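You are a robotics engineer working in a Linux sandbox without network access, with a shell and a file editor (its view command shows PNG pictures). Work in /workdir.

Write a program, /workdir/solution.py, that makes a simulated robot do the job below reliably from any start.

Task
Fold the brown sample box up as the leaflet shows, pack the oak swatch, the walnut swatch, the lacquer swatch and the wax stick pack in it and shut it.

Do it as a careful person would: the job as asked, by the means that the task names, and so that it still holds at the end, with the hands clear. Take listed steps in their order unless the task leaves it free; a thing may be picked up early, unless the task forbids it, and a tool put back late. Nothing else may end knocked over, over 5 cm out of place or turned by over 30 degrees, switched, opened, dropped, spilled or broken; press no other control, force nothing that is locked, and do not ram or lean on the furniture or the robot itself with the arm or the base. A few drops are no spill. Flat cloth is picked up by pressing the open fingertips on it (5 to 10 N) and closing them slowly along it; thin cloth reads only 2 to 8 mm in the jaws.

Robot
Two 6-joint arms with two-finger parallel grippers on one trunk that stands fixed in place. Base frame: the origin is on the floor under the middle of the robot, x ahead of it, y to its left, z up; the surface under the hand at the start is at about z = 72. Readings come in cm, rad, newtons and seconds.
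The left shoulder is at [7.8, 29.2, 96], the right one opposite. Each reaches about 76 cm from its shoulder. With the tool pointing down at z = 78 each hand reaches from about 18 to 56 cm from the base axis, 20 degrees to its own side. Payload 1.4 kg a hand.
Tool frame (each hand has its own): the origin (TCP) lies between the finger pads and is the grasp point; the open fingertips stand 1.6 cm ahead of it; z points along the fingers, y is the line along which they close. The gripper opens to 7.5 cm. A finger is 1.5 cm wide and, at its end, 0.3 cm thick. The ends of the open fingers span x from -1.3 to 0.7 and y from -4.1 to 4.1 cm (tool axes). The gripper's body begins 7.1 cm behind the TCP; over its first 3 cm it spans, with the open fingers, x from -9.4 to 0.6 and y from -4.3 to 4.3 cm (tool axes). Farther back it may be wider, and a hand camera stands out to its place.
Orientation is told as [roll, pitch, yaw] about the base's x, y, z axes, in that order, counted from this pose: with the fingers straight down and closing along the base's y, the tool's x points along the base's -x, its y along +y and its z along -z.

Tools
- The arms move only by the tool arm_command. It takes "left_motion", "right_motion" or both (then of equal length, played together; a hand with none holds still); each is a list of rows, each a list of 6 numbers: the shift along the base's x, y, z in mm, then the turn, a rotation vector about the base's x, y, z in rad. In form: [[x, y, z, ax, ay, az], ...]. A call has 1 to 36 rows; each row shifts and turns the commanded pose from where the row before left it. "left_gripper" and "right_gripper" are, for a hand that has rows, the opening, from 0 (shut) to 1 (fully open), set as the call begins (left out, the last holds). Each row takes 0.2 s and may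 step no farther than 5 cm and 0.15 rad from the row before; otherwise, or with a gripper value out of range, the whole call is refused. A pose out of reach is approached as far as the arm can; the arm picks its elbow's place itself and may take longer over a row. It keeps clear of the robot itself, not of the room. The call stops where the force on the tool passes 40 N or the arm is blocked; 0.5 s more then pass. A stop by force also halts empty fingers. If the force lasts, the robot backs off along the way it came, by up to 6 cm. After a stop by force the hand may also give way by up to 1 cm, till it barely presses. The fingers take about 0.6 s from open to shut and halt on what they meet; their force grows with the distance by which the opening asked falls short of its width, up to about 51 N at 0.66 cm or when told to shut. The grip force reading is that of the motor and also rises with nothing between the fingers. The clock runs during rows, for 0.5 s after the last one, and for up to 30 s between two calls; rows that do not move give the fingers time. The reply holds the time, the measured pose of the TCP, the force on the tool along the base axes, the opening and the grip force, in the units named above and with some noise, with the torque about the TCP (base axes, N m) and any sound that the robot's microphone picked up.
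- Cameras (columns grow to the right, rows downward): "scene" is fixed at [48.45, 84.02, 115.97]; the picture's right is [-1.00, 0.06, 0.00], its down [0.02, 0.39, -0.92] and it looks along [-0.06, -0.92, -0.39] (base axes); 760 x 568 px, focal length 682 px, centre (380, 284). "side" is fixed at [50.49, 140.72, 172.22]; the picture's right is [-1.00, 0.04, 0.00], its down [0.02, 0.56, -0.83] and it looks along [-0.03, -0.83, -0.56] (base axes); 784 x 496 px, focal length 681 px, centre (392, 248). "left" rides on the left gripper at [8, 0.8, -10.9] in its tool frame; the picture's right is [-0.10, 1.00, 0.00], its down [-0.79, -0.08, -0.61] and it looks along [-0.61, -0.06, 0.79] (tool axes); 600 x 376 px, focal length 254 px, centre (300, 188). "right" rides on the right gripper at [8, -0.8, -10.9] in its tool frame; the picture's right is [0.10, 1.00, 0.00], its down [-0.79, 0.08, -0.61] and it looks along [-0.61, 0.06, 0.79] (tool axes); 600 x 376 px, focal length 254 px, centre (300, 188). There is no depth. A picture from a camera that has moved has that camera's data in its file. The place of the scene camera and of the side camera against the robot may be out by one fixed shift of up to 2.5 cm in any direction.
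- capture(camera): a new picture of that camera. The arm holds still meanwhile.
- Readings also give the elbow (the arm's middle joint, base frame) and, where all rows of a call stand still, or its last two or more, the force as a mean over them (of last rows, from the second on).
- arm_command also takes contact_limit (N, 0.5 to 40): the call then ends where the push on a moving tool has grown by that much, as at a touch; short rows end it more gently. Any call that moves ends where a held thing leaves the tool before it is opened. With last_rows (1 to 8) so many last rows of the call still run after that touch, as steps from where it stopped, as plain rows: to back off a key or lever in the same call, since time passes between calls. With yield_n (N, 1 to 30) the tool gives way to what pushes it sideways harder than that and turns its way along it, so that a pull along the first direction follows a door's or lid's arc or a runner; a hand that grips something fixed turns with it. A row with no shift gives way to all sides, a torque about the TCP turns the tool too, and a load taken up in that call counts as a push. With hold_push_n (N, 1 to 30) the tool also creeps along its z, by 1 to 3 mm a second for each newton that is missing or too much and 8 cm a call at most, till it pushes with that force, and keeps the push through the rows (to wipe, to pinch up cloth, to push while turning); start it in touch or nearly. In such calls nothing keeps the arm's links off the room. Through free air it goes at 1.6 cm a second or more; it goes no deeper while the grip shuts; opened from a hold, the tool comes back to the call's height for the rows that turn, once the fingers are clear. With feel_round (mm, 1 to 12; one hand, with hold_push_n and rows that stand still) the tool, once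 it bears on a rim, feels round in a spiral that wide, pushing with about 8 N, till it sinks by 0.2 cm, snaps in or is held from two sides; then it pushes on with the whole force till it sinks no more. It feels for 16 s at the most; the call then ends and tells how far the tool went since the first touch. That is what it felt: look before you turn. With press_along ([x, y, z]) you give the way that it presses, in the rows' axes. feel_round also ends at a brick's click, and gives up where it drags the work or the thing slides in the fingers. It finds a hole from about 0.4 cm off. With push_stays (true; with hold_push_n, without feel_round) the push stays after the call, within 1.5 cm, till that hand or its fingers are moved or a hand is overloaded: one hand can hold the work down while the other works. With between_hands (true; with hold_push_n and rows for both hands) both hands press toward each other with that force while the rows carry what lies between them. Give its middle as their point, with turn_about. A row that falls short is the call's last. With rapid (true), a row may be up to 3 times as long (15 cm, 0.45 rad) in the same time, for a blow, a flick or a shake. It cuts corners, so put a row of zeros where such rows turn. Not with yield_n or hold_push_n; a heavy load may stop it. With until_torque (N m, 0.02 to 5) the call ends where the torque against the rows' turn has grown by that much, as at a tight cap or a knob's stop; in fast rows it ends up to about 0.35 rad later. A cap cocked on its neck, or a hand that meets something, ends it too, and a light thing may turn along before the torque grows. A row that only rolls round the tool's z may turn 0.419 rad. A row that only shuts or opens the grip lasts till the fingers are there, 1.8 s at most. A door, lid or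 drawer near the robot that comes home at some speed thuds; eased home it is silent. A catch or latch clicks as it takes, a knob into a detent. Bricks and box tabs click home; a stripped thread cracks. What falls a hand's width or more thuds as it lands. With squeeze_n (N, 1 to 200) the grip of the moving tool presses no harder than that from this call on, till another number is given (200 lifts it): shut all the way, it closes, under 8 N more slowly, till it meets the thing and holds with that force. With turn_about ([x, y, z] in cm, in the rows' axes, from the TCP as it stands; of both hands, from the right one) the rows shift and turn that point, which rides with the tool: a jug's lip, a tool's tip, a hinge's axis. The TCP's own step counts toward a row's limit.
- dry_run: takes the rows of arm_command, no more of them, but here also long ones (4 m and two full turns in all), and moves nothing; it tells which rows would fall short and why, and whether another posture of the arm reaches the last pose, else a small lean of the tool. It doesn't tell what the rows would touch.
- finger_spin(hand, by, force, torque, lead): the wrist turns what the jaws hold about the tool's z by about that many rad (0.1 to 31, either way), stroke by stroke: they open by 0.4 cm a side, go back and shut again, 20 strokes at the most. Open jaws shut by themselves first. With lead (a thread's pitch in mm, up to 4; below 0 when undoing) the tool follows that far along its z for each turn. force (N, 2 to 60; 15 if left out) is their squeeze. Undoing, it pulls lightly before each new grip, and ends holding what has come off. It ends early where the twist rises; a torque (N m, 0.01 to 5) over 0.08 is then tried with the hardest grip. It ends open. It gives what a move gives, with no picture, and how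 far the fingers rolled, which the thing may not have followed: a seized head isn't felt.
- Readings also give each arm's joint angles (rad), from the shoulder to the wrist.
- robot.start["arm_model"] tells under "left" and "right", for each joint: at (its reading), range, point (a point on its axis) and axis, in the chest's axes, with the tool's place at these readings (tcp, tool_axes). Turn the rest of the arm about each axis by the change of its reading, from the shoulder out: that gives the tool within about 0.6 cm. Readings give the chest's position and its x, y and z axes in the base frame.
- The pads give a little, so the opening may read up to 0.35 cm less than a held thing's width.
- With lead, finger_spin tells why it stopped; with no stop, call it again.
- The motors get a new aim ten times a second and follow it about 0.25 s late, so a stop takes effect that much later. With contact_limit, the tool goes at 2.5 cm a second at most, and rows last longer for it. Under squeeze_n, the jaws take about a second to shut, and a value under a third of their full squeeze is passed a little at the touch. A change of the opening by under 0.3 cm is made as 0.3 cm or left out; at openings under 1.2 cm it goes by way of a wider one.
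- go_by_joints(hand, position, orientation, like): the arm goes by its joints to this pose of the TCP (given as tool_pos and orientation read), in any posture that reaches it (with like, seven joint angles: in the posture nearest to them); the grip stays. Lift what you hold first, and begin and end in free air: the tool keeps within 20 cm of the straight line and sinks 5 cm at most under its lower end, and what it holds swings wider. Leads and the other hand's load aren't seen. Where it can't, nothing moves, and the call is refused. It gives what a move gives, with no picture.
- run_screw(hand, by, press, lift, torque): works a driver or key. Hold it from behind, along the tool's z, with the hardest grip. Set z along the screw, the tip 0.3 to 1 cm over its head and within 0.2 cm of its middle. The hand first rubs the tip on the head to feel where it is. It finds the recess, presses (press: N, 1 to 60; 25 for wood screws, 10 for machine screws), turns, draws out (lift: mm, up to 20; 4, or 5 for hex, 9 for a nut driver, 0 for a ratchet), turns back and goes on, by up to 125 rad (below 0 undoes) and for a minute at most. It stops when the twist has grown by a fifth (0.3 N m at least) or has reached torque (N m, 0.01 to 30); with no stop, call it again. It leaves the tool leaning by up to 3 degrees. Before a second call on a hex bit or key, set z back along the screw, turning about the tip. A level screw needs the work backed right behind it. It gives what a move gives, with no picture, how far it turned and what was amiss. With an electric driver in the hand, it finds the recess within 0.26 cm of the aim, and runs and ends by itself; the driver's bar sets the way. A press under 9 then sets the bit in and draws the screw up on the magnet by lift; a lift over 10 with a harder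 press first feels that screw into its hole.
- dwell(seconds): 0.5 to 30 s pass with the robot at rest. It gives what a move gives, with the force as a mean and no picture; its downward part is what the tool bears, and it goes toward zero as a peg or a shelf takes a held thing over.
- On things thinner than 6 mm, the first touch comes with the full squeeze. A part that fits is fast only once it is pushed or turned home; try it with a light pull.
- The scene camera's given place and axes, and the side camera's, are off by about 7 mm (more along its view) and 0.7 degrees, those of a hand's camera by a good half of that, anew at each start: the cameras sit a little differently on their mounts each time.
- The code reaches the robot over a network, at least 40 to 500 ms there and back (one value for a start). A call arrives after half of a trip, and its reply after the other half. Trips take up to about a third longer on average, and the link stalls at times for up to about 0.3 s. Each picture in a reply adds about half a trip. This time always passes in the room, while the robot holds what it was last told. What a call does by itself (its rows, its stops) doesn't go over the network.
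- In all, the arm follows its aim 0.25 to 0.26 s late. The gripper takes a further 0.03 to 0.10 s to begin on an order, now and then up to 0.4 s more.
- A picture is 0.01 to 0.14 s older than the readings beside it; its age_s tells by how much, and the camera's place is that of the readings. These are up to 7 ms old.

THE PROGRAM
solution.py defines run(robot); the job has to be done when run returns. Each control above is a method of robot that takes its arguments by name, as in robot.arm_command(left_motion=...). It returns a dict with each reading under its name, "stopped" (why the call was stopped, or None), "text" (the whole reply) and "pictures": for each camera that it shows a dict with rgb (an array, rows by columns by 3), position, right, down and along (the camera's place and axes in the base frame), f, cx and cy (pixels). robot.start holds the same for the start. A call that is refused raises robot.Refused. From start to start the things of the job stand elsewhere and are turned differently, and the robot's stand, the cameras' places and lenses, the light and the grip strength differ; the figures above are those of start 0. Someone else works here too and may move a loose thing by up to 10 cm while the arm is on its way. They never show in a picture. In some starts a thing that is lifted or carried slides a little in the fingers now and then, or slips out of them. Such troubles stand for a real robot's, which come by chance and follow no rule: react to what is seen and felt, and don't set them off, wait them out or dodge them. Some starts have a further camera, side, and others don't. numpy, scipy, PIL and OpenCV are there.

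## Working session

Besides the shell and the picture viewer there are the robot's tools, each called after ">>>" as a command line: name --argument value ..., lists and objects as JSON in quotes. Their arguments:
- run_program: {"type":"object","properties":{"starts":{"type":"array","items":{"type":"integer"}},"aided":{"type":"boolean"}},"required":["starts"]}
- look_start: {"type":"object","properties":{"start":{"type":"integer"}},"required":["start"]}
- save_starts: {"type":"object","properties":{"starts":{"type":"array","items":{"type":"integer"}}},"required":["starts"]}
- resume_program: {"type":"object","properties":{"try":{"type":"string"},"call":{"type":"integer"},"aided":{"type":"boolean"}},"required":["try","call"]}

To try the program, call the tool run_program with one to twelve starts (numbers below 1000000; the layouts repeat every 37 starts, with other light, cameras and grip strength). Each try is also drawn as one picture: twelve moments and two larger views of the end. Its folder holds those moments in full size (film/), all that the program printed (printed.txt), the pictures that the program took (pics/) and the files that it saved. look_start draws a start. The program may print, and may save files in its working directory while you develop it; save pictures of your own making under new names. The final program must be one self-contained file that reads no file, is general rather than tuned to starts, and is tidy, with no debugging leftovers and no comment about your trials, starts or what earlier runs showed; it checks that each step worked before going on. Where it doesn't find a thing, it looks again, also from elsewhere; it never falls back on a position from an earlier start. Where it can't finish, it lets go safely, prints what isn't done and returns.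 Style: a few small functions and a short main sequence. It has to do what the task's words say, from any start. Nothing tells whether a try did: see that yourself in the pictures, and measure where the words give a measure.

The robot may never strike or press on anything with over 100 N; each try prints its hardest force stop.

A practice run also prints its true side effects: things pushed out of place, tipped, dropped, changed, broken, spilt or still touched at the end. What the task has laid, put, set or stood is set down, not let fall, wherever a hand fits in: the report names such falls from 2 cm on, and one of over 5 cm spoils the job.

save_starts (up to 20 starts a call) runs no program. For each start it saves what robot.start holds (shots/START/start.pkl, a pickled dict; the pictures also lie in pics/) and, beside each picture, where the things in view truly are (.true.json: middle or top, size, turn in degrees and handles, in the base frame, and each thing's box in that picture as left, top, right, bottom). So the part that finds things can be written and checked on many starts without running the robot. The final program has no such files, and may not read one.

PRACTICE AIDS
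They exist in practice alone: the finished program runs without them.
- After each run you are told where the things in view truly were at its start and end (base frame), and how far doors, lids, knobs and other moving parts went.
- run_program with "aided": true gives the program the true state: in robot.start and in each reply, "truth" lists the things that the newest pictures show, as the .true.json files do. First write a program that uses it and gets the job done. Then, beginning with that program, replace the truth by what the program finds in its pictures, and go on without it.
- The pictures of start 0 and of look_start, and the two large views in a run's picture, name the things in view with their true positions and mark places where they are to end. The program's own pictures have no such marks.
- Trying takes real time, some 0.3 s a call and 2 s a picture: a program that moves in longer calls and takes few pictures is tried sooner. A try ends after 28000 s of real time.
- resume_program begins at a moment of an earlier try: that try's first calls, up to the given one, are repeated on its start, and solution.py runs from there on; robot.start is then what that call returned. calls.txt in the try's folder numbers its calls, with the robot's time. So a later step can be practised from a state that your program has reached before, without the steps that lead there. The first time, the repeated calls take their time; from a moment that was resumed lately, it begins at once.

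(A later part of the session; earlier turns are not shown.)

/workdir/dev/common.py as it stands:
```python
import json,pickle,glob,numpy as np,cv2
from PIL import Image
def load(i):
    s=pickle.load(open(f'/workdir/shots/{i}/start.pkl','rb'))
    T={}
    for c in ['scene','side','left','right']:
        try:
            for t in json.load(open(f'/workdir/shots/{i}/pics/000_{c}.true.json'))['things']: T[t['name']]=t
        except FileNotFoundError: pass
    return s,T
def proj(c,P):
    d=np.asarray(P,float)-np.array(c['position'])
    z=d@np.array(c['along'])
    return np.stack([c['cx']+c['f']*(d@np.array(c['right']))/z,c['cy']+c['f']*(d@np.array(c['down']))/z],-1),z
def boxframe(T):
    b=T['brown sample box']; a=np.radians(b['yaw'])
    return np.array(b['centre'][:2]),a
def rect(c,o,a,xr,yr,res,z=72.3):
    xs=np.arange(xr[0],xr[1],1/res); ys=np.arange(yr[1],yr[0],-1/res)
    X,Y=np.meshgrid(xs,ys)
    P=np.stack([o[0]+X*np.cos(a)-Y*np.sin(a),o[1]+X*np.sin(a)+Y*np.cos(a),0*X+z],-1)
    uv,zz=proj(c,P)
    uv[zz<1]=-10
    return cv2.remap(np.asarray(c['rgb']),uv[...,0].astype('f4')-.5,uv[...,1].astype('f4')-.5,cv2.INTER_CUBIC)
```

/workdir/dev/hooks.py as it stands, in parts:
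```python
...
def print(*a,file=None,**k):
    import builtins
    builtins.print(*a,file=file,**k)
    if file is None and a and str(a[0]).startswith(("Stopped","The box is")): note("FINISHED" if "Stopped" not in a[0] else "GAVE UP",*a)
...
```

```bash
cd /workdir; for s in 116 119; do ls runs/079_start$s/pics | grep png | head -40 | tr '\n' ' '; echo; done; ls runs/079_start119/pics | grep png | tail -32 | tr '\n' ' '; echo; cat src/d_kin.py; sed -n 1,50p dev/surv3.py
```

```text
000_left.png 000_right.png 000_scene.png 000_side.png 004_left.png 005_right.png 009_left.png 010_right.png 011_scene.png 015_right.png 019_right.png 039_left.png 041_left.png 062_left.png 065_left.png 083_left.png 084_right.png 088_left.png 089_right.png 090_scene.png 094_left.png 098_left.png 
000_left.png 000_right.png 000_scene.png 000_side.png 003_left.png 004_right.png 008_left.png 009_right.png 010_scene.png 014_left.png 018_left.png 037_right.png 040_right.png 059_right.png 072_right.png 074_right.png 091_right.png 093_right.png 097_right.png 117_right.png 119_right.png 139_right.png 141_right.png 151_right.png 153_right.png 162_right.png 164_right.png 178_right.png 180_right.png 196_right.png 198_right.png 211_right.png 213_right.png 222_right.png 226_left.png 232_right.png 245_right.png 249_left.png 257_right.png 259_right.png 
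792_left.png 794_left.png 800_left.png 810_left.png 813_left.png 820_left.png 832_right.png 835_right.png 843_left.png 844_right.png 847_left.png 848_right.png 849_scene.png 852_right.png 854_right.png 861_left.png 862_right.png 865_left.png 866_right.png 867_scene.png 870_right.png 873_right.png 875_right.png 877_right.png 879_right.png 886_left.png 887_right.png 890_left.png 891_right.png 892_scene.png 895_right.png 897_right.png 
# ---- The arms' shape and kinematics; tips and axes may be single poses or arrays of them ----

JOINTS = [0, 1, 3, 4, 5, 6]
STIFFNESS = vec(80, 80, 80, 10, 10, 10)
LINK_RADII = [5.8] * 7 + [4.2] * 6 + [5.2, 4.1, 3.7]
FINGER = np.array([(0, 0.6, 0.25), (1.6, 1.3, 0.5), (3, 2.5, 0.8), (4.7, 4, 1.5), (6.5, 7.3, 2.4), (8, 9.4, 2.55),
                   (10.5, 9.4, 2.55)])


@lru_cache(200)
def hand_points(width):
    """Points on the outside of the hand, in the tool's axes from the middle between the fingertips."""
    points = [(x, side * (width / 2 + thickness), -behind) for behind, flare, thickness in FINGER
              for x in np.linspace(-flare, 0.6, 2 + int(behind / 2)) for side in (1, -1)]
    points += [(x, y, z) for x in (-9.4, -4.4, 0.6) for y in (-4.3, 0, 4.3) for z in (-8.7, -11.7)]
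    points += [2.8 * heading(turn) + vec(-4.45, 0, z) for turn in range(0, 360, 60) for z in (-14, -18, -22)]
    points += [(x, y, z) for x in (4, 7.8, 10.3) for y in (-1.8, 1.8) for z in (-12.3, -15)]
    return np.array(points)


def hand_meets(pose, width, points, margin=0.3):
    """Whether the hand, short of its very tips, meets the table or any of the points."""
    own = hand_points(width)
    if (own[own[:, 2] < -2] @ pose[1][2]).min() + pose[0][2] < margin:
        return True
    x, y, z = ((points - pose[0]) @ pose[1]).T
    y, behind = np.abs(y), -z
    flare, thickness = (np.interp(behind, FINGER[:, 0], FINGER[:, i]) + margin for i in (1, 2))
    abreast = (y > width / 2 - margin) & (y < width / 2 + thickness)
    finger = (np.abs(behind - 5.5) < 5.5) & (x > -flare) & (x < 0.6 + margin) & abreast
    palm = (np.abs(behind - 10.2) < 1.5 + margin) & (np.abs(x + 4.4) < 5 + margin) & (y < 4.3 + margin)
    wrist = (np.abs(behind - 20) < 9) & (np.hypot(x + 4.45, y) < 3 + margin)
    camera = (np.abs(behind - 13.6) < 1.4 + margin) & (np.abs(x - 5) < 5.3 + margin) & (y < 1.8 + margin)
    return (finger | palm | wrist | camera).any()


def gap(balls, others):
    """The least distance between two sets of balls (rows of x, y, z, radius)."""
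    return (cdist(balls[:, :3], others[:, :3]) - balls[:, 3:] - others[:, 3]).min()


def trunk_gap(tip, axes, width):
    """How far the hand stays from the place, round the trunk's crossbar, that the arms refuse to enter."""
    x, z = (axes[..., i, :] @ hand_points(width).T + tip[..., i, None] for i in (0, 2))
    return np.maximum(x - 16.3, np.abs(z - 84) - 5.1).min(-1)


class Kinematics:
    least_bend = 0.55

    def __init__(self, start, hand):
        model, chest = start["arm_model"][hand], vec(*start["chest position"])
        self.zero = np.array(model["at"])[JOINTS]
        self.limits = np.array(model["range"])[JOINTS]
        self.points = np.array(model["point"])[JOINTS] + chest
        self.axes = unit(np.array(model["axis"])[JOINTS])
        self.tool = np.array(model["tool_axes"]).T
        self.tip = vec(*model["tcp"]) + chest + TIP * self.tool[:, 2]
        tip, axes, _, points = self.forward(np.zeros(6))
        wrist = vec(points[5, 0], *points[4, 1:])
        self.wrist = (wrist - tip) @ axes
        self.links = np.diff([*points[:4], wrist], axis=0)[:, ::2]
        self.mirror = vec(1, np.sign(self.axes[0, 2]), 1)

    def forward(self, joints):
        """The fingertip's place, the tool's axes, the Jacobian there, and points on the joints."""
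        turn, shift, points, axes = np.eye(3), np.zeros(3), [], []
        for point, axis, change in zip(self.points, self.axes, joints - self.zero):
            points.append(turn @ point + shift)
            axes.append(turn @ axis)
            own = rot(axis * change)
            turn, shift = turn @ own, shift + turn @ (point - own @ point)
        tip, points, axes = turn @ self.tip + shift, np.array(points), np.array(axes)
        return tip, turn @ self.tool, np.r_[np.cross(axes, tip - points).T, axes.T], points

    def inverse(self, tip, axes):
        shoulder, upper, fore, last = self.links
        wrist = (tip + axes @ self.wrist - self.points[0]) * self.mirror
        swing = np.arctan2(wrist[..., 1], wrist[..., 0])
        cos, sin = np.cos(swing), np.sin(swing)
        (x0, x1, x2), (z0, z1, z2) = ((cos * v[..., 0] + sin * v[..., 1], cos * v[..., 1] - sin * v[..., 0], v[..., 2])
                                      for v in (axes[..., 0] * self.mirror, axes[..., 2] * self.mirror))
        pitch, bend = np.arctan2(-z0, -z2) + np.pi, np.arccos(np.clip(z1, -1, 1))
        ahead, up = np.sin(pitch), np.cos(pitch)
        roll = np.arctan2(x1 * np.sin(bend) - z1 * (x0 * ahead + x2 * up), x0 * up - x2 * ahead)
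        out = np.hypot(wrist[..., 0], wrist[..., 1]) - shoulder[0] - last[1] * ahead
        high = wrist[..., 2] - shoulder[1] - last[1] * up
        a, b = upper[1], np.hypot(*fore)
        knee = np.arccos(np.clip((out ** 2 + high ** 2 - a ** 2 - b ** 2) / (2 * a * b), -1, 1))
        lift = np.arctan2(out, high) - np.arctan2(b * np.sin(knee), a + b * np.cos(knee))
        elbow = knee - np.arctan2(*fore)
        return np.stack([swing, lift, elbow, pitch - lift - elbow, bend, roll], -1)

    def spare(self, tip, axes, width):
        """How far (rad) a pose lies within the joints' ranges; below 0 if it is out of reach."""
        joints, (low, high) = self.inverse(tip, axes), self.limits.T
        return np.min([np.minimum(joints - low, high - joints).min(-1), (joints[..., 2] - self.least_bend) / 4,
                       trunk_gap(tip, axes, width) / 15], 0)

    def nearest(self, tip, axes, width):
        """A pose like this one, but turned into the joints' ranges and kept off the trunk."""
        for _ in range(12):
            joints = self.inverse(tip, axes)
            allowed = np.clip(joints, *self.limits.T)
            if np.abs(allowed - joints).max() < 0.005:
                break
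            axes = self.forward(allowed)[1]
        return tip + np.clip(-trunk_gap(tip, axes, width), 0, 2) * X, axes

    def shape(self, tip, axes, width):
        """Balls that cover the hand and the arm; the forearm stands off to the outside of the elbow."""
        _, _, jacobian, points = self.forward(self.inverse(tip, axes))
        hand = hand_points(width) @ axes.T + tip
        knee = points[2] + 5 * unit(np.cross(points[3] - points[2], jacobian[3:, 2]))
        links = [*np.linspace(points[1], points[2], 7), *np.linspace(knee, points[3], 7),
                 points[4], points[4] - 2.5 * jacobian[3:, 4]]
        return np.r_[np.c_[hand, np.zeros(len(hand))], np.c_[links, LINK_RADII]]

    def pushing(self, tip, axes, force, lever=(0, 0, 0)):
        """The pose to command so that the soft joints push with this force (N), or as much of it as they bear."""
        joints = self.inverse(tip, axes)
        at, turned, jacobian, _ = self.forward(joints)
        torque = (jacobian[:3].T @ force + jacobian[3:].T @ np.cross(lever, force)) / 100
        pushed, bent, _, _ = self.forward(joints + torque / STIFFNESS)
        excess = max(np.linalg.norm(pushed - at) / 11, np.linalg.norm(rotvec(bent @ turned.T)) / 0.34, 1)
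        pushed, bent, _, _ = self.forward(joints + torque / STIFFNESS / excess)
        return tip + pushed - at, bent @ turned.T @ axes


# surv3.py RUN_startK... : replay the first survey from a run's pictures; compare the items with the truth
import sys,json
exec(open('/workdir/dev/dbg.py').read())
def pic(p):
    j=json.load(open(p[:-4]+'.json')); j['rgb']=np.array(Image.open(p).convert('RGB')); return j
def first_views(d):
    ps=sorted(p for p in glob.glob(d+'/pics/*.png') if not os.path.basename(p).startswith('000'))
    k=next(i for i,p in enumerate(ps) if 'scene' in p)
    return [View(pic(p),None if 'scene' in p else 1).enter(vec(40,0,72),np.eye(3)) for p in ps[:k+1]]
def surveyed(d):
    fn='/tmp/sv_%s.pkl'%os.path.basename(d)
    if os.path.exists(fn): 
        o,t,eyes,keep=pickle.load(open(fn,'rb')); vs=first_views(d); vs=[vs[k] for k in keep]
        for v,(e,a) in zip(vs,eyes): v.eye,v.axes=e,a
        return o,t,vs
    vs=first_views(d); A=dict.fromkeys(HINGES,0.)
    for k,v in enumerate(vs): v.k=k
    spot,yaw,vs=find_box(vs,A,45,np.arange(-180,180,5))
    for v in vs: fit_view(v,A,np.zeros(3),vec(1,1,1,1,1,1),{},(4,3))
    o,t=spot+vec(40,0,72),turn_z(yaw); pickle.dump((o,t,[(v.eye,v.axes) for v in vs],[v.k for v in vs]),open(fn,'wb')); return o,t,vs
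if __name__=='__main__':
  for r in sys.argv[1:]:
    d='/workdir/runs/'+r; o,t,vs=surveyed(d); A=dict.fromkeys(HINGES,0.); S,T=load(int(r.split('start')[1])%37); out=''
    for n in ITEMS:
        f=find_item(vs,A,n,np.zeros(3),65); tr=vec(*T[n]['centre'][:2],0)-vec(*T['brown sample box']['centre'][:2],0); tr=tr@turn_z(T['brown sample box']['yaw'])
        out+=' | %s %s'%(n[:3],'NONE' if not f else '%.1f %3.0f'%(np.linalg.norm((f[0]-tr)[:2]),wrap(f[1]+T['brown sample box']['yaw']-T[n]['yaw'],180)))
        if os.environ.get('V'): out+=' '+str(np.array([item_signs(v,n,plane(tr,8,.5,1.5))[10:-10,10:-10].max() for v in vs]))
    print(r,len(vs),out)
```

View /workdir/runs/079_start116/film.png

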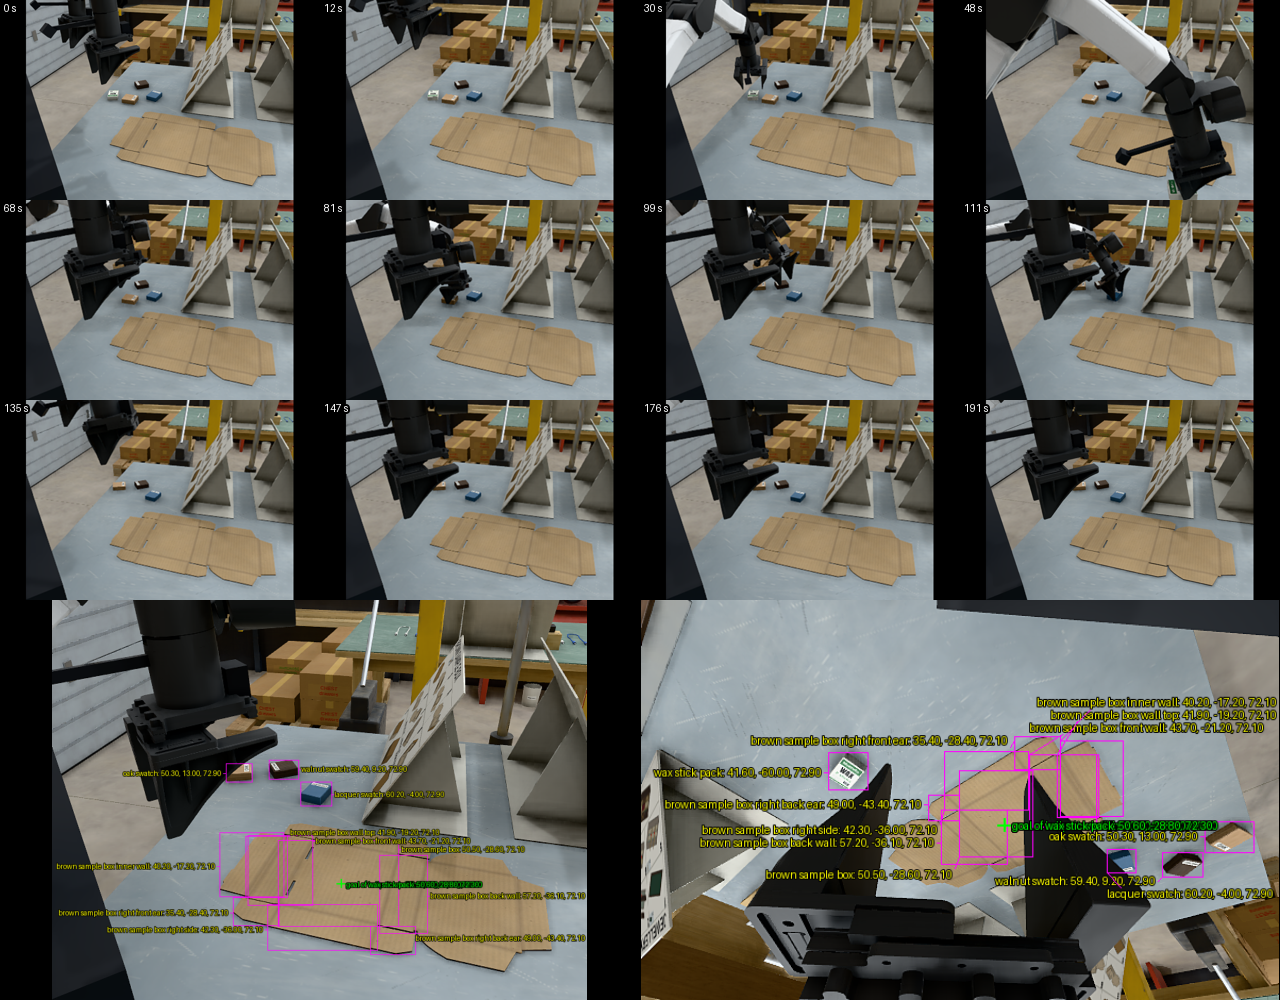

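```bash
cd /workdir; sed -n 55,103p runs/079_start116/calls.txt | tr '\n' ';'; cat > dev/sheet.py <<'E'
import sys
from PIL import Image, ImageDraw
run,names=sys.argv[1],sys.argv[2:]
W,H=600,376; cols=3 if len(names)>4 else 2
im=Image.new('RGB',(W*cols,H*-(-len(names)//cols)))
for k,n in enumerate(names):
    a=Image.open(f'/workdir/runs/{run}/pics/{n}.png').convert('RGB').resize((W,H))
    ImageDraw.Draw(a).text((5,5),n,fill=(255,0,0)); im.paste(a,(k%cols*W,k//cols*H))
im.save('/tmp/m.png')
E
python3 dev/sheet.py 079_start116 062_left 065_left 084_right 088_left 094_left 098_left; cp /tmp/m.png /tmp/m1.png; for n in 094 098; do cat runs/079_start116/pics/${n}_left.json; echo; done; ls runs/079_start119/pics | grep png | tail -60 | head -30 | tr '\n' ' '; python3 dev/sheet.py 079_start119 832_right 835_right 844_right 848_right 852_right 854_right 870_right 873_right 879_right
```

```text
55 111.2 s arm_command;56 113.2 s arm_command;57 113.8 s arm_command;58 115.2 s arm_command;59 116.4 s arm_command;60 118.1 s arm_command;61 119.6 s arm_command;62 125.6 s arm_command;63 128.1 s arm_command;64 131.4 s arm_command;65 131.7 s capture;66 132.2 s capture;67 134.6 s arm_command;68 138.0 s arm_command;69 138.3 s capture;70 138.7 s capture;71 139.2 s capture;72 146.6 s arm_command;73 149.7 s arm_command;74 150.1 s capture;75 152.1 s arm_command;76 153.1 s arm_command;77 154.2 s arm_command;78 154.4 s capture;79 156.3 s arm_command;80 157.3 s arm_command;81 158.5 s arm_command;82 162.2 s arm_command;83 163.4 s arm_command;84 164.6 s arm_command;85 165.9 s arm_command;86 167.5 s arm_command;87 169.1 s arm_command;88 175.8 s arm_command;89 176.9 s arm_command;90 178.0 s arm_command;91 179.1 s arm_command;92 180.2 s arm_command;93 181.2 s arm_command;94 182.4 s arm_command;95 183.4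 s arm_command;96 184.5 s arm_command;97 185.6 s arm_command;98 186.6 s arm_command;99 187.7 s arm_command;100 188.9 s arm_command;101 189.9 s arm_command;102 191.0 s arm_command;{"position": [52.0, 12.2, 84.67], "right": [0.9282, 0.3495, 0.1276], "down": [-0.0203, -0.2947, 0.9553], "along": [0.3715, -0.8893, -0.2665], "f": 254.2, "cx": 300.0, "cy": 188.0, "age_s": 0.048}
{"position": [55.63, 9.94, 81.79], "right": [0.9532, 0.2721, 0.1321], "down": [-0.0483, -0.2945, 0.9544], "along": [0.2986, -0.9161, -0.2676], "f": 254.2, "cx": 300.0, "cy": 188.0, "age_s": 0.053}
605_right.png 607_right.png 618_right.png 620_right.png 635_right.png 637_right.png 649_right.png 651_right.png 667_right.png 669_right.png 688_right.png 690_right.png 693_left.png 700_right.png 722_right.png 724_right.png 727_right.png 739_left.png 740_right.png 743_left.png 744_right.png 745_scene.png 748_right.png 751_right.png 761_right.png 771_left.png 773_left.png 790_left.png 792_left.png 794_left.png 
```

View /tmp/m1.png

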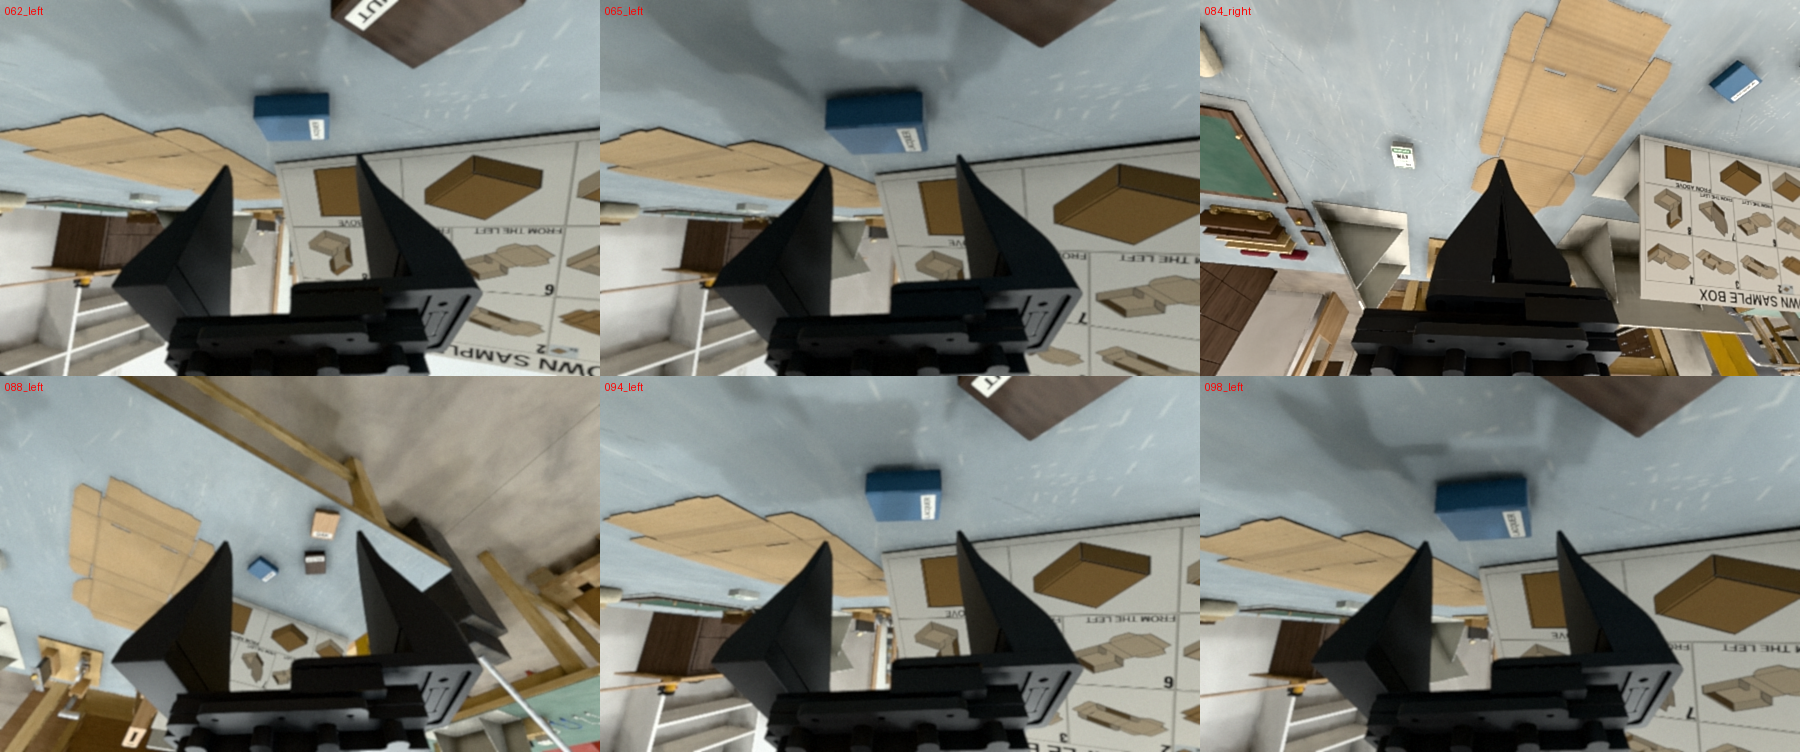

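View /tmp/m.png

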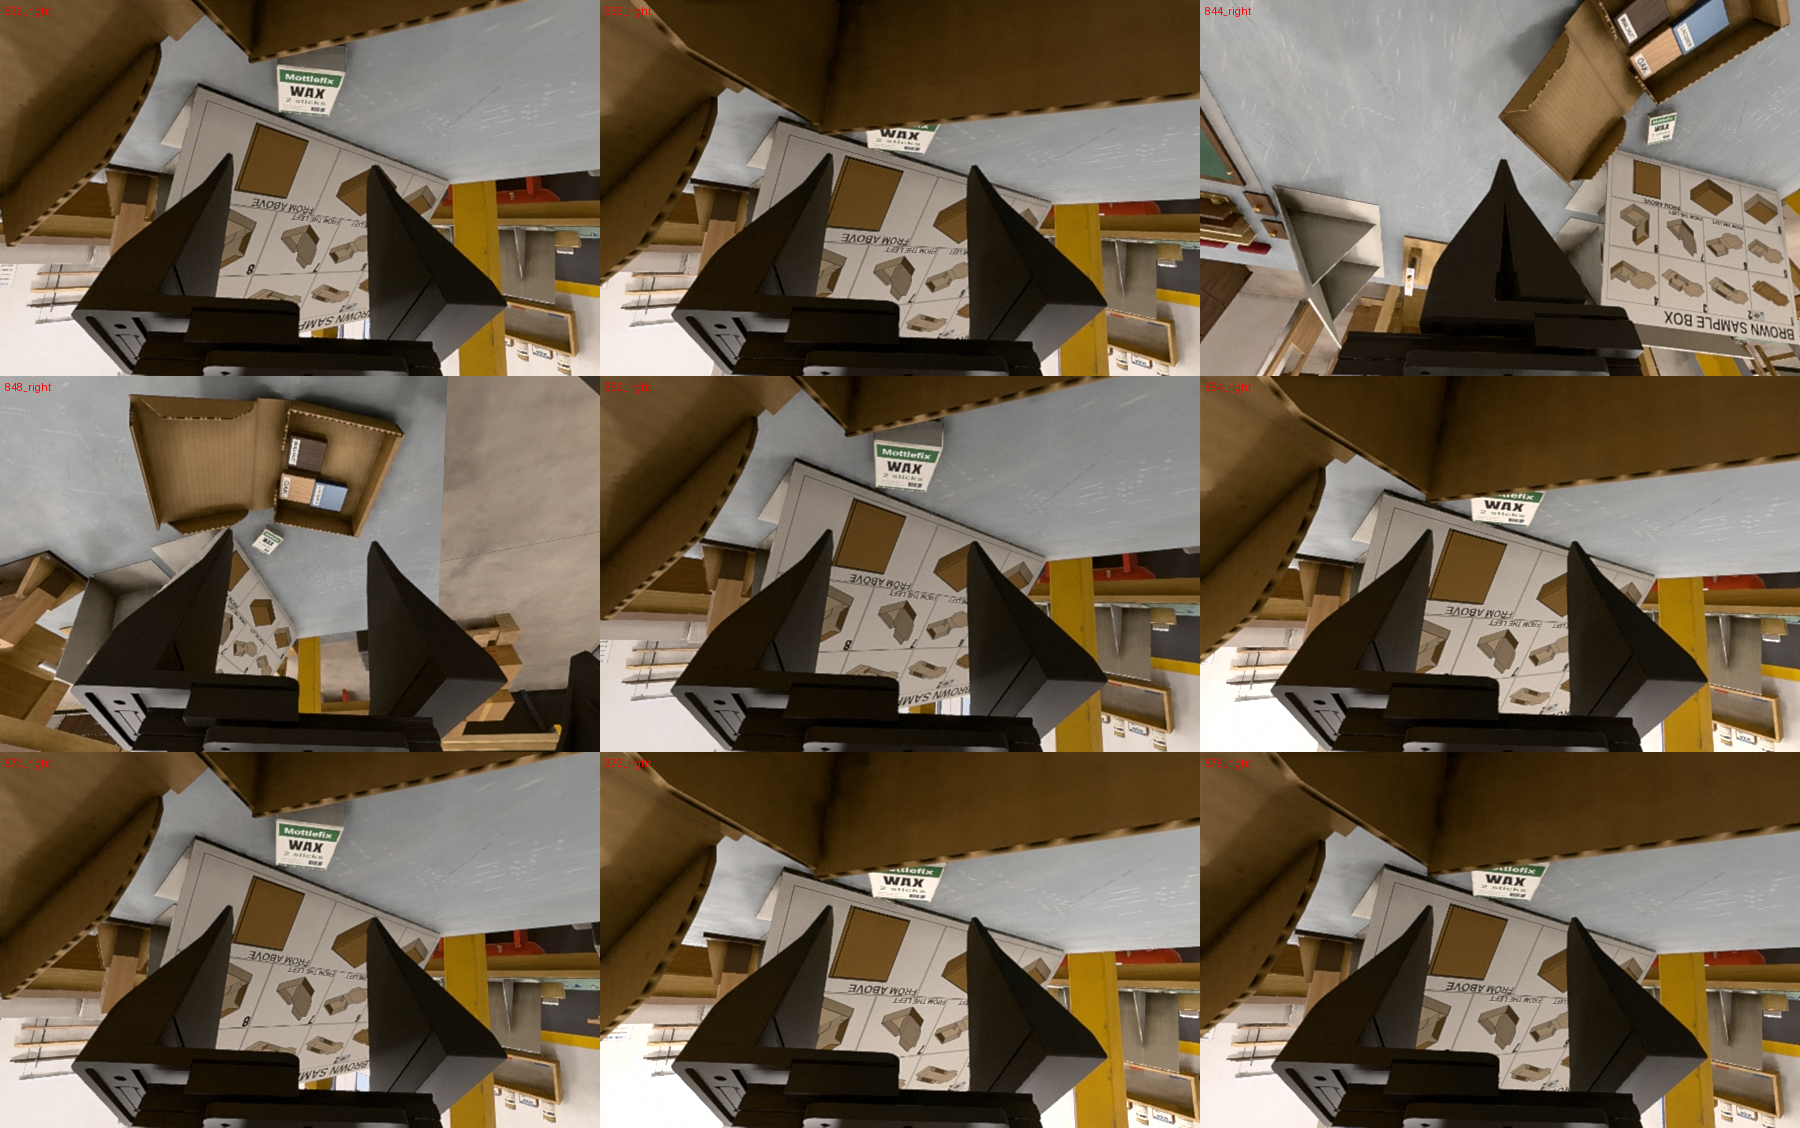

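```bash
cd /workdir; cat dev/dbg.py | head -30; cat dev/far.py | head -40; ls runs/079_start114/pics | grep png | tail -40 | tr '\n' ' '; echo;  ls runs/079_start115/pics | grep png | tail -50 | tr '\n' ' '; ls /tmp/src_* -d; grep -l "def drag\|def plan_drag" -r /tmp/src_* runs/07*/solution.py 2>/dev/null | head
```

```text
import os
import sys; sys.path.insert(0,'/workdir/dev')
from common import *
import glob
for f in sorted(glob.glob('/workdir/src/[a-y]_*.py')): exec(compile(open(f).read(),f,'exec'))
def draw(v,angles,sc=1):
    im=cv2.resize(v.rgb,None,fx=sc,fy=sc,interpolation=cv2.INTER_CUBIC)
    panel,points,at,normal,off,found=match_edges(v,angles,4)
    for a,o,f in zip(at,off,found): cv2.circle(im,(int(a[0]*sc),int(a[1]*sc)),1,(0,255,0) if f and abs(o)<1.6 else (255,0,0),-1)
    return im
def grid(ims,cols,fn='/tmp/m.png'):
    h=max(i.shape[0] for i in ims);w=max(i.shape[1] for i in ims)
    W=np.zeros((h*((len(ims)+cols-1)//cols),w*cols,3),'u1')
    for k,i in enumerate(ims): W[h*(k//cols):h*(k//cols)+i.shape[0],w*(k%cols):w*(k%cols)+i.shape[1]]=i
    Image.fromarray(W).save(fn)
def readpose(r,h): return vec(*r[h+'_tool_pos']),Rotation.from_euler('xyz',r[h+'_orientation']).as_matrix()@DOWN
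np.set_printoptions(precision=2,suppress=True,linewidth=200)
exec(open('/workdir/dev/dbg.py').read())
def pose(spot,yaw,turn,lean,short):
    toward=heading(yaw+turn)
    return spot+(0.35+lean/120)*Z+(short-lean/60)*toward,tool_axes(leaning(toward,lean),toward)
for st in range(37):
    S,T=load(st); K={h:Kinematics(S,h) for h in HANDS}
    for n in ITEMS:
        spot,yaw=vec(*T[n]['centre'][:2],72),T[n]['yaw']; out=[]
        for opts in ([(0,0,l) for l in (12,22,30,36,42)],[(0,0,48)],[(0,2.2,48)],[(14,1.4,48),(-14,1.4,48)],[(28,.7,48),(-28,.7,48)],[(0,2.4,51),(14,1.6,51),(-14,1.6,51)]):
            best=-1
            for (sk,sh,l),t,h in product(opts,(0,90,180,270),HANDS):
                tip,ax=pose(spot,yaw,t+sk,l,sh); j=K[h].inverse(tip,ax); lo,hi=K[h].limits.T
                if np.minimum(j-lo,hi-j)[[0,1,3,4,5]].min()>0.04 and trunk_gap(tip,ax,7.5)>.6: best=max(best,j[2])
            out.append(best)
        if out[0]<1.0: print(st,n[:3],spot[:2],'r %.1f'%min(np.linalg.norm((spot-K[h].points[0])[:2]) for h in HANDS),np.round(out,2))
print(K['left'].limits, np.arctan2(*K['left'].links[2]))
668_right.png 686_right.png 690_left.png 693_left.png 700_left.png 710_left.png 713_left.png 728_left.png 730_left.png 738_left.png 748_right.png 751_right.png 758_right.png 768_left.png 771_left.png 778_left.png 779_right.png 783_left.png 784_right.png 785_scene.png 790_left.png 791_right.png 794_left.png 795_right.png 796_scene.png 801_left.png 802_right.png 805_left.png 806_right.png 807_scene.png 812_left.png 813_right.png 816_left.png 817_right.png 818_scene.png 823_left.png 824_right.png 827_left.png 828_right.png 829_scene.png 
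643_left.png 645_left.png 660_right.png 663_right.png 672_right.png 681_left.png 683_left.png 697_left.png 701_left.png 714_left.png 716_left.png 720_left.png 737_left.png 741_left.png 759_left.png 762_left.png 777_left.png 780_left.png 794_left.png 797_left.png 819_left.png 820_right.png 823_left.png 824_right.png 825_scene.png 828_left.png 830_left.png 832_left.png 834_left.png 837_left.png 856_left.png 857_right.png 860_left.png 861_right.png 862_scene.png 865_left.png 867_left.png 880_left.png 890_left.png 891_right.png 894_left.png 895_right.png 896_scene.png 899_left.png 909_left.png 910_right.png 913_left.png 914_right.png 915_scene.png 918_left.png /tmp/src_070
/tmp/src_071
/tmp/src_072
/tmp/src_072a
/tmp/src_072b
/tmp/src_075
/tmp/src_077
/tmp/src_078
/tmp/src_079
/tmp/src_bak1
/tmp/src_pre_wrap
```

```bash
cd /workdir; cat src/a_base.py; grep -h "out of reach" runs/07[3-7]*/log.txt | cut -c1-300 | sed 's/[0-9.]\+/N/g' | sort | uniq -c | sort -rn | head -20
```

```text
"""Fold the brown sample box, pack the three swatches and the wax stick pack in it, and shut it.

The box is followed with a model of its panels that is fitted to the hand cameras' pictures; the same fit corrects
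the arms' readings. Every crease is bent past its goal and held, as the card springs back. The main sequence is
STEPS, at the end. Lengths are in cm, forces in N, and angles in degrees, but for joints and rotation vectors.
"""
import re
from collections import Counter
from contextlib import contextmanager, suppress
from copy import copy
from functools import cached_property, lru_cache, partial
from itertools import product

import cv2
import numpy as np
from scipy.ndimage import distance_transform_edt, gaussian_filter1d, map_coordinates
from scipy.spatial.distance import cdist
from scipy.spatial.transform import Rotation

HANDS = ("left", "right")  # dev
DOWN = np.diag([-1.0, 1.0, -1.0])
X, Y, Z = np.eye(3)
TIP = 1.6
CARD = 0.3
TABLE = 72.0


def vec(*values):
    return np.array(values, float)


def unit(v):
    return v / np.maximum(np.linalg.norm(v, axis=-1, keepdims=True), 1e-9)


def rot(v):
    angle = float(np.sqrt(v[0] ** 2 + v[1] ** 2 + v[2] ** 2))
    if angle < 1e-12:
        return np.eye(3)
    k = np.array([[0, -v[2], v[1]], [v[2], 0, -v[0]], [-v[1], v[0], 0]]) / angle
    return np.eye(3) + np.sin(angle) * k + (1 - np.cos(angle)) * k @ k


def rotvec(matrix):
    return Rotation.from_matrix(matrix).as_rotvec()


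def turn_z(degrees):
    return rot([0, 0, np.radians(degrees)])


def heading(degrees):
    return vec(np.cos(np.radians(degrees)), np.sin(np.radians(degrees)), 0)


def bearing(v):
    return np.degrees(np.arctan2(v[1], v[0]))


def wrap(degrees, period=360):
    return (degrees + period / 2) % period - period / 2


def ramp(values, none, full):
    return np.clip((values - none) / (full - none), 0, 1)


def tool_axes(back, camera):
    """The tool's axes when its body lies toward `back` of the fingertips and its camera toward `camera`."""
    z = -unit(back)
    x = unit(camera - (camera @ z) * z)
    return np.array([x, np.cross(z, x), z]).T


def leaning(toward, degrees):
    return np.cos(np.radians(degrees)) * Z + np.sin(np.radians(degrees)) * toward


class Failed(Exception):
    """A step did not work."""


class Slipped(Failed):
    """What the fingers held has left them."""


class FellShort(Failed):
    """An arm did not reach a pose on its way."""


class Lost(Failed):
    """A thing is not seen where it should be."""


class Moved(Failed):
    """An item was found in a new place."""


     33 TXT N left hand out of reach, approached as far as the arm can: row N (row N: the arm would meet the robot's body; short by N cm and N rad)
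      8 TXT N right hand out of reach, approached as far as the arm can: row N (row N: the arm would meet the robot's body; short by N cm and N rad)
      6 TXT N right hand out of reach, approached as far as the arm can: row N (row N: joint N at its end (N is at the shoulder); short by N cm and N rad)
      3 !!! FAILED N fold_ear fearL a pose was out of reach
      1     raise (Slipped if "left the tool" in stop[N] else FellShort if reNsearch("out of reach|blocked", stop[N]) else Failed)(stop[N])
```

```bash
cd /workdir; grep -l "def drag\|def plan_drag\|drag" runs/07*/solution.py | sed 's/_start.*//' | uniq; f=$(grep -l "drag" runs/07*/solution.py | tail -1); echo $f; grep -n "drag" $f | head; python3 dev/sheet.py 079_start115 780_left 797_left 830_left 837_left 865_left 867_left 880_left 899_left 918_left; for n in 780 797 830 837 865 867 880 899 918; do python3 -c "
import json;j=json.load(open('runs/079_start115/pics/${n}_left.json'));print($n,j['position'],j['along'])"; done; sed -n 755,872p runs/079_start115/calls.txt | awk '{printf "%s:%s%s ", $1,$2,($4=="capture"?"C":"")}'
```

```text
780 [47.82, 15.5, 82.61] [0.8113, -0.4067, -0.4199]
797 [43.74, 24.5, 82.13] [0.8841, -0.2381, -0.4021]
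830 [60.11, 18.11, 76.07] [0.9483, -0.3122, -0.0564]
837 [46.85, 14.57, 80.81] [0.8755, -0.3585, -0.3239]
865 [43.13, 26.27, 86.84] [0.8767, -0.2516, -0.41]
867 [43.65, 23.77, 82.42] [0.8879, -0.2082, -0.4102]
880 [57.8, 21.89, 81.09] [0.9372, -0.3479, -0.0261]
899 [57.52, 22.52, 80.89] [0.9302, -0.3648, -0.0398]
918 [57.09, 22.54, 80.94] [0.9309, -0.361, -0.055]
755:1699.7 756:1700.7 757:1701.5 758:1703.3 759:1704.9 760:1706.1 761:1708.1 762:1709.1 763:1710.3 764:1711.7 765:1716.5 766:1718.8 767:1721.8 768:1721.9C 769:1722.1C 770:1724.2 771:1727.5 772:1727.6C 773:1727.8C 774:1728.0C 775:1735.4 776:1739.0 777:1739.1C 778:1741.1 779:1741.2C 780:1744.5 781:1744.6C 782:1746.6 783:1746.7C 784:1748.2 785:1749.0 786:1749.1C 787:1750.8 788:1751.6 789:1753.2 790:1757.4 791:1759.0 792:1760.8 793:1761.8 794:1762.6 795:1764.4 796:1766.0 797:1767.2 798:1769.2 799:1770.4 800:1771.6 801:1773.0 802:1776.4 803:1778.7 804:1781.8 805:1781.9C 806:1782.1C 807:1784.2 808:1787.5 809:1787.6C 810:1787.8C 811:1788.0C 812:1796.2 813:1799.6 814:1799.7C 815:1801.7 816:1801.8C 817:1803.6 818:1805.2 819:1809.4 820:1811.0 821:1813.3 822:1814.3 823:1815.1 824:1816.9 825:1818.5 826:1819.7 827:1821.7 828:1824.1 829:1824.2C 830:1826.2 831:1827.5 832:1828.5 833:1829.7 834:1831.6 835:1832.7 836:1838.5 837:1840.8 838:1843.8 839:1843.9C 840:1844.1C 841:1846.2 842:1849.5 843:1849.6C 844:1849.7C 845:1849.9C 846:1856.5 847:1860.2 848:1860.3C 849:1862.4 850:1863.7 851:1865.2 852:1867.1 853:1868.3 854:1869.3 855:1875.6 856:1877.8 857:1880.7 858:1880.8C 859:1881.0C 860:1883.1 861:1886.4 862:1886.5C 863:1886.6C 864:1886.8C 865:1894.5 866:1898.2 867:1898.2C 868:1900.3 869:1901.1 870:1902.6 871:1904.0 872:1908.2 
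```

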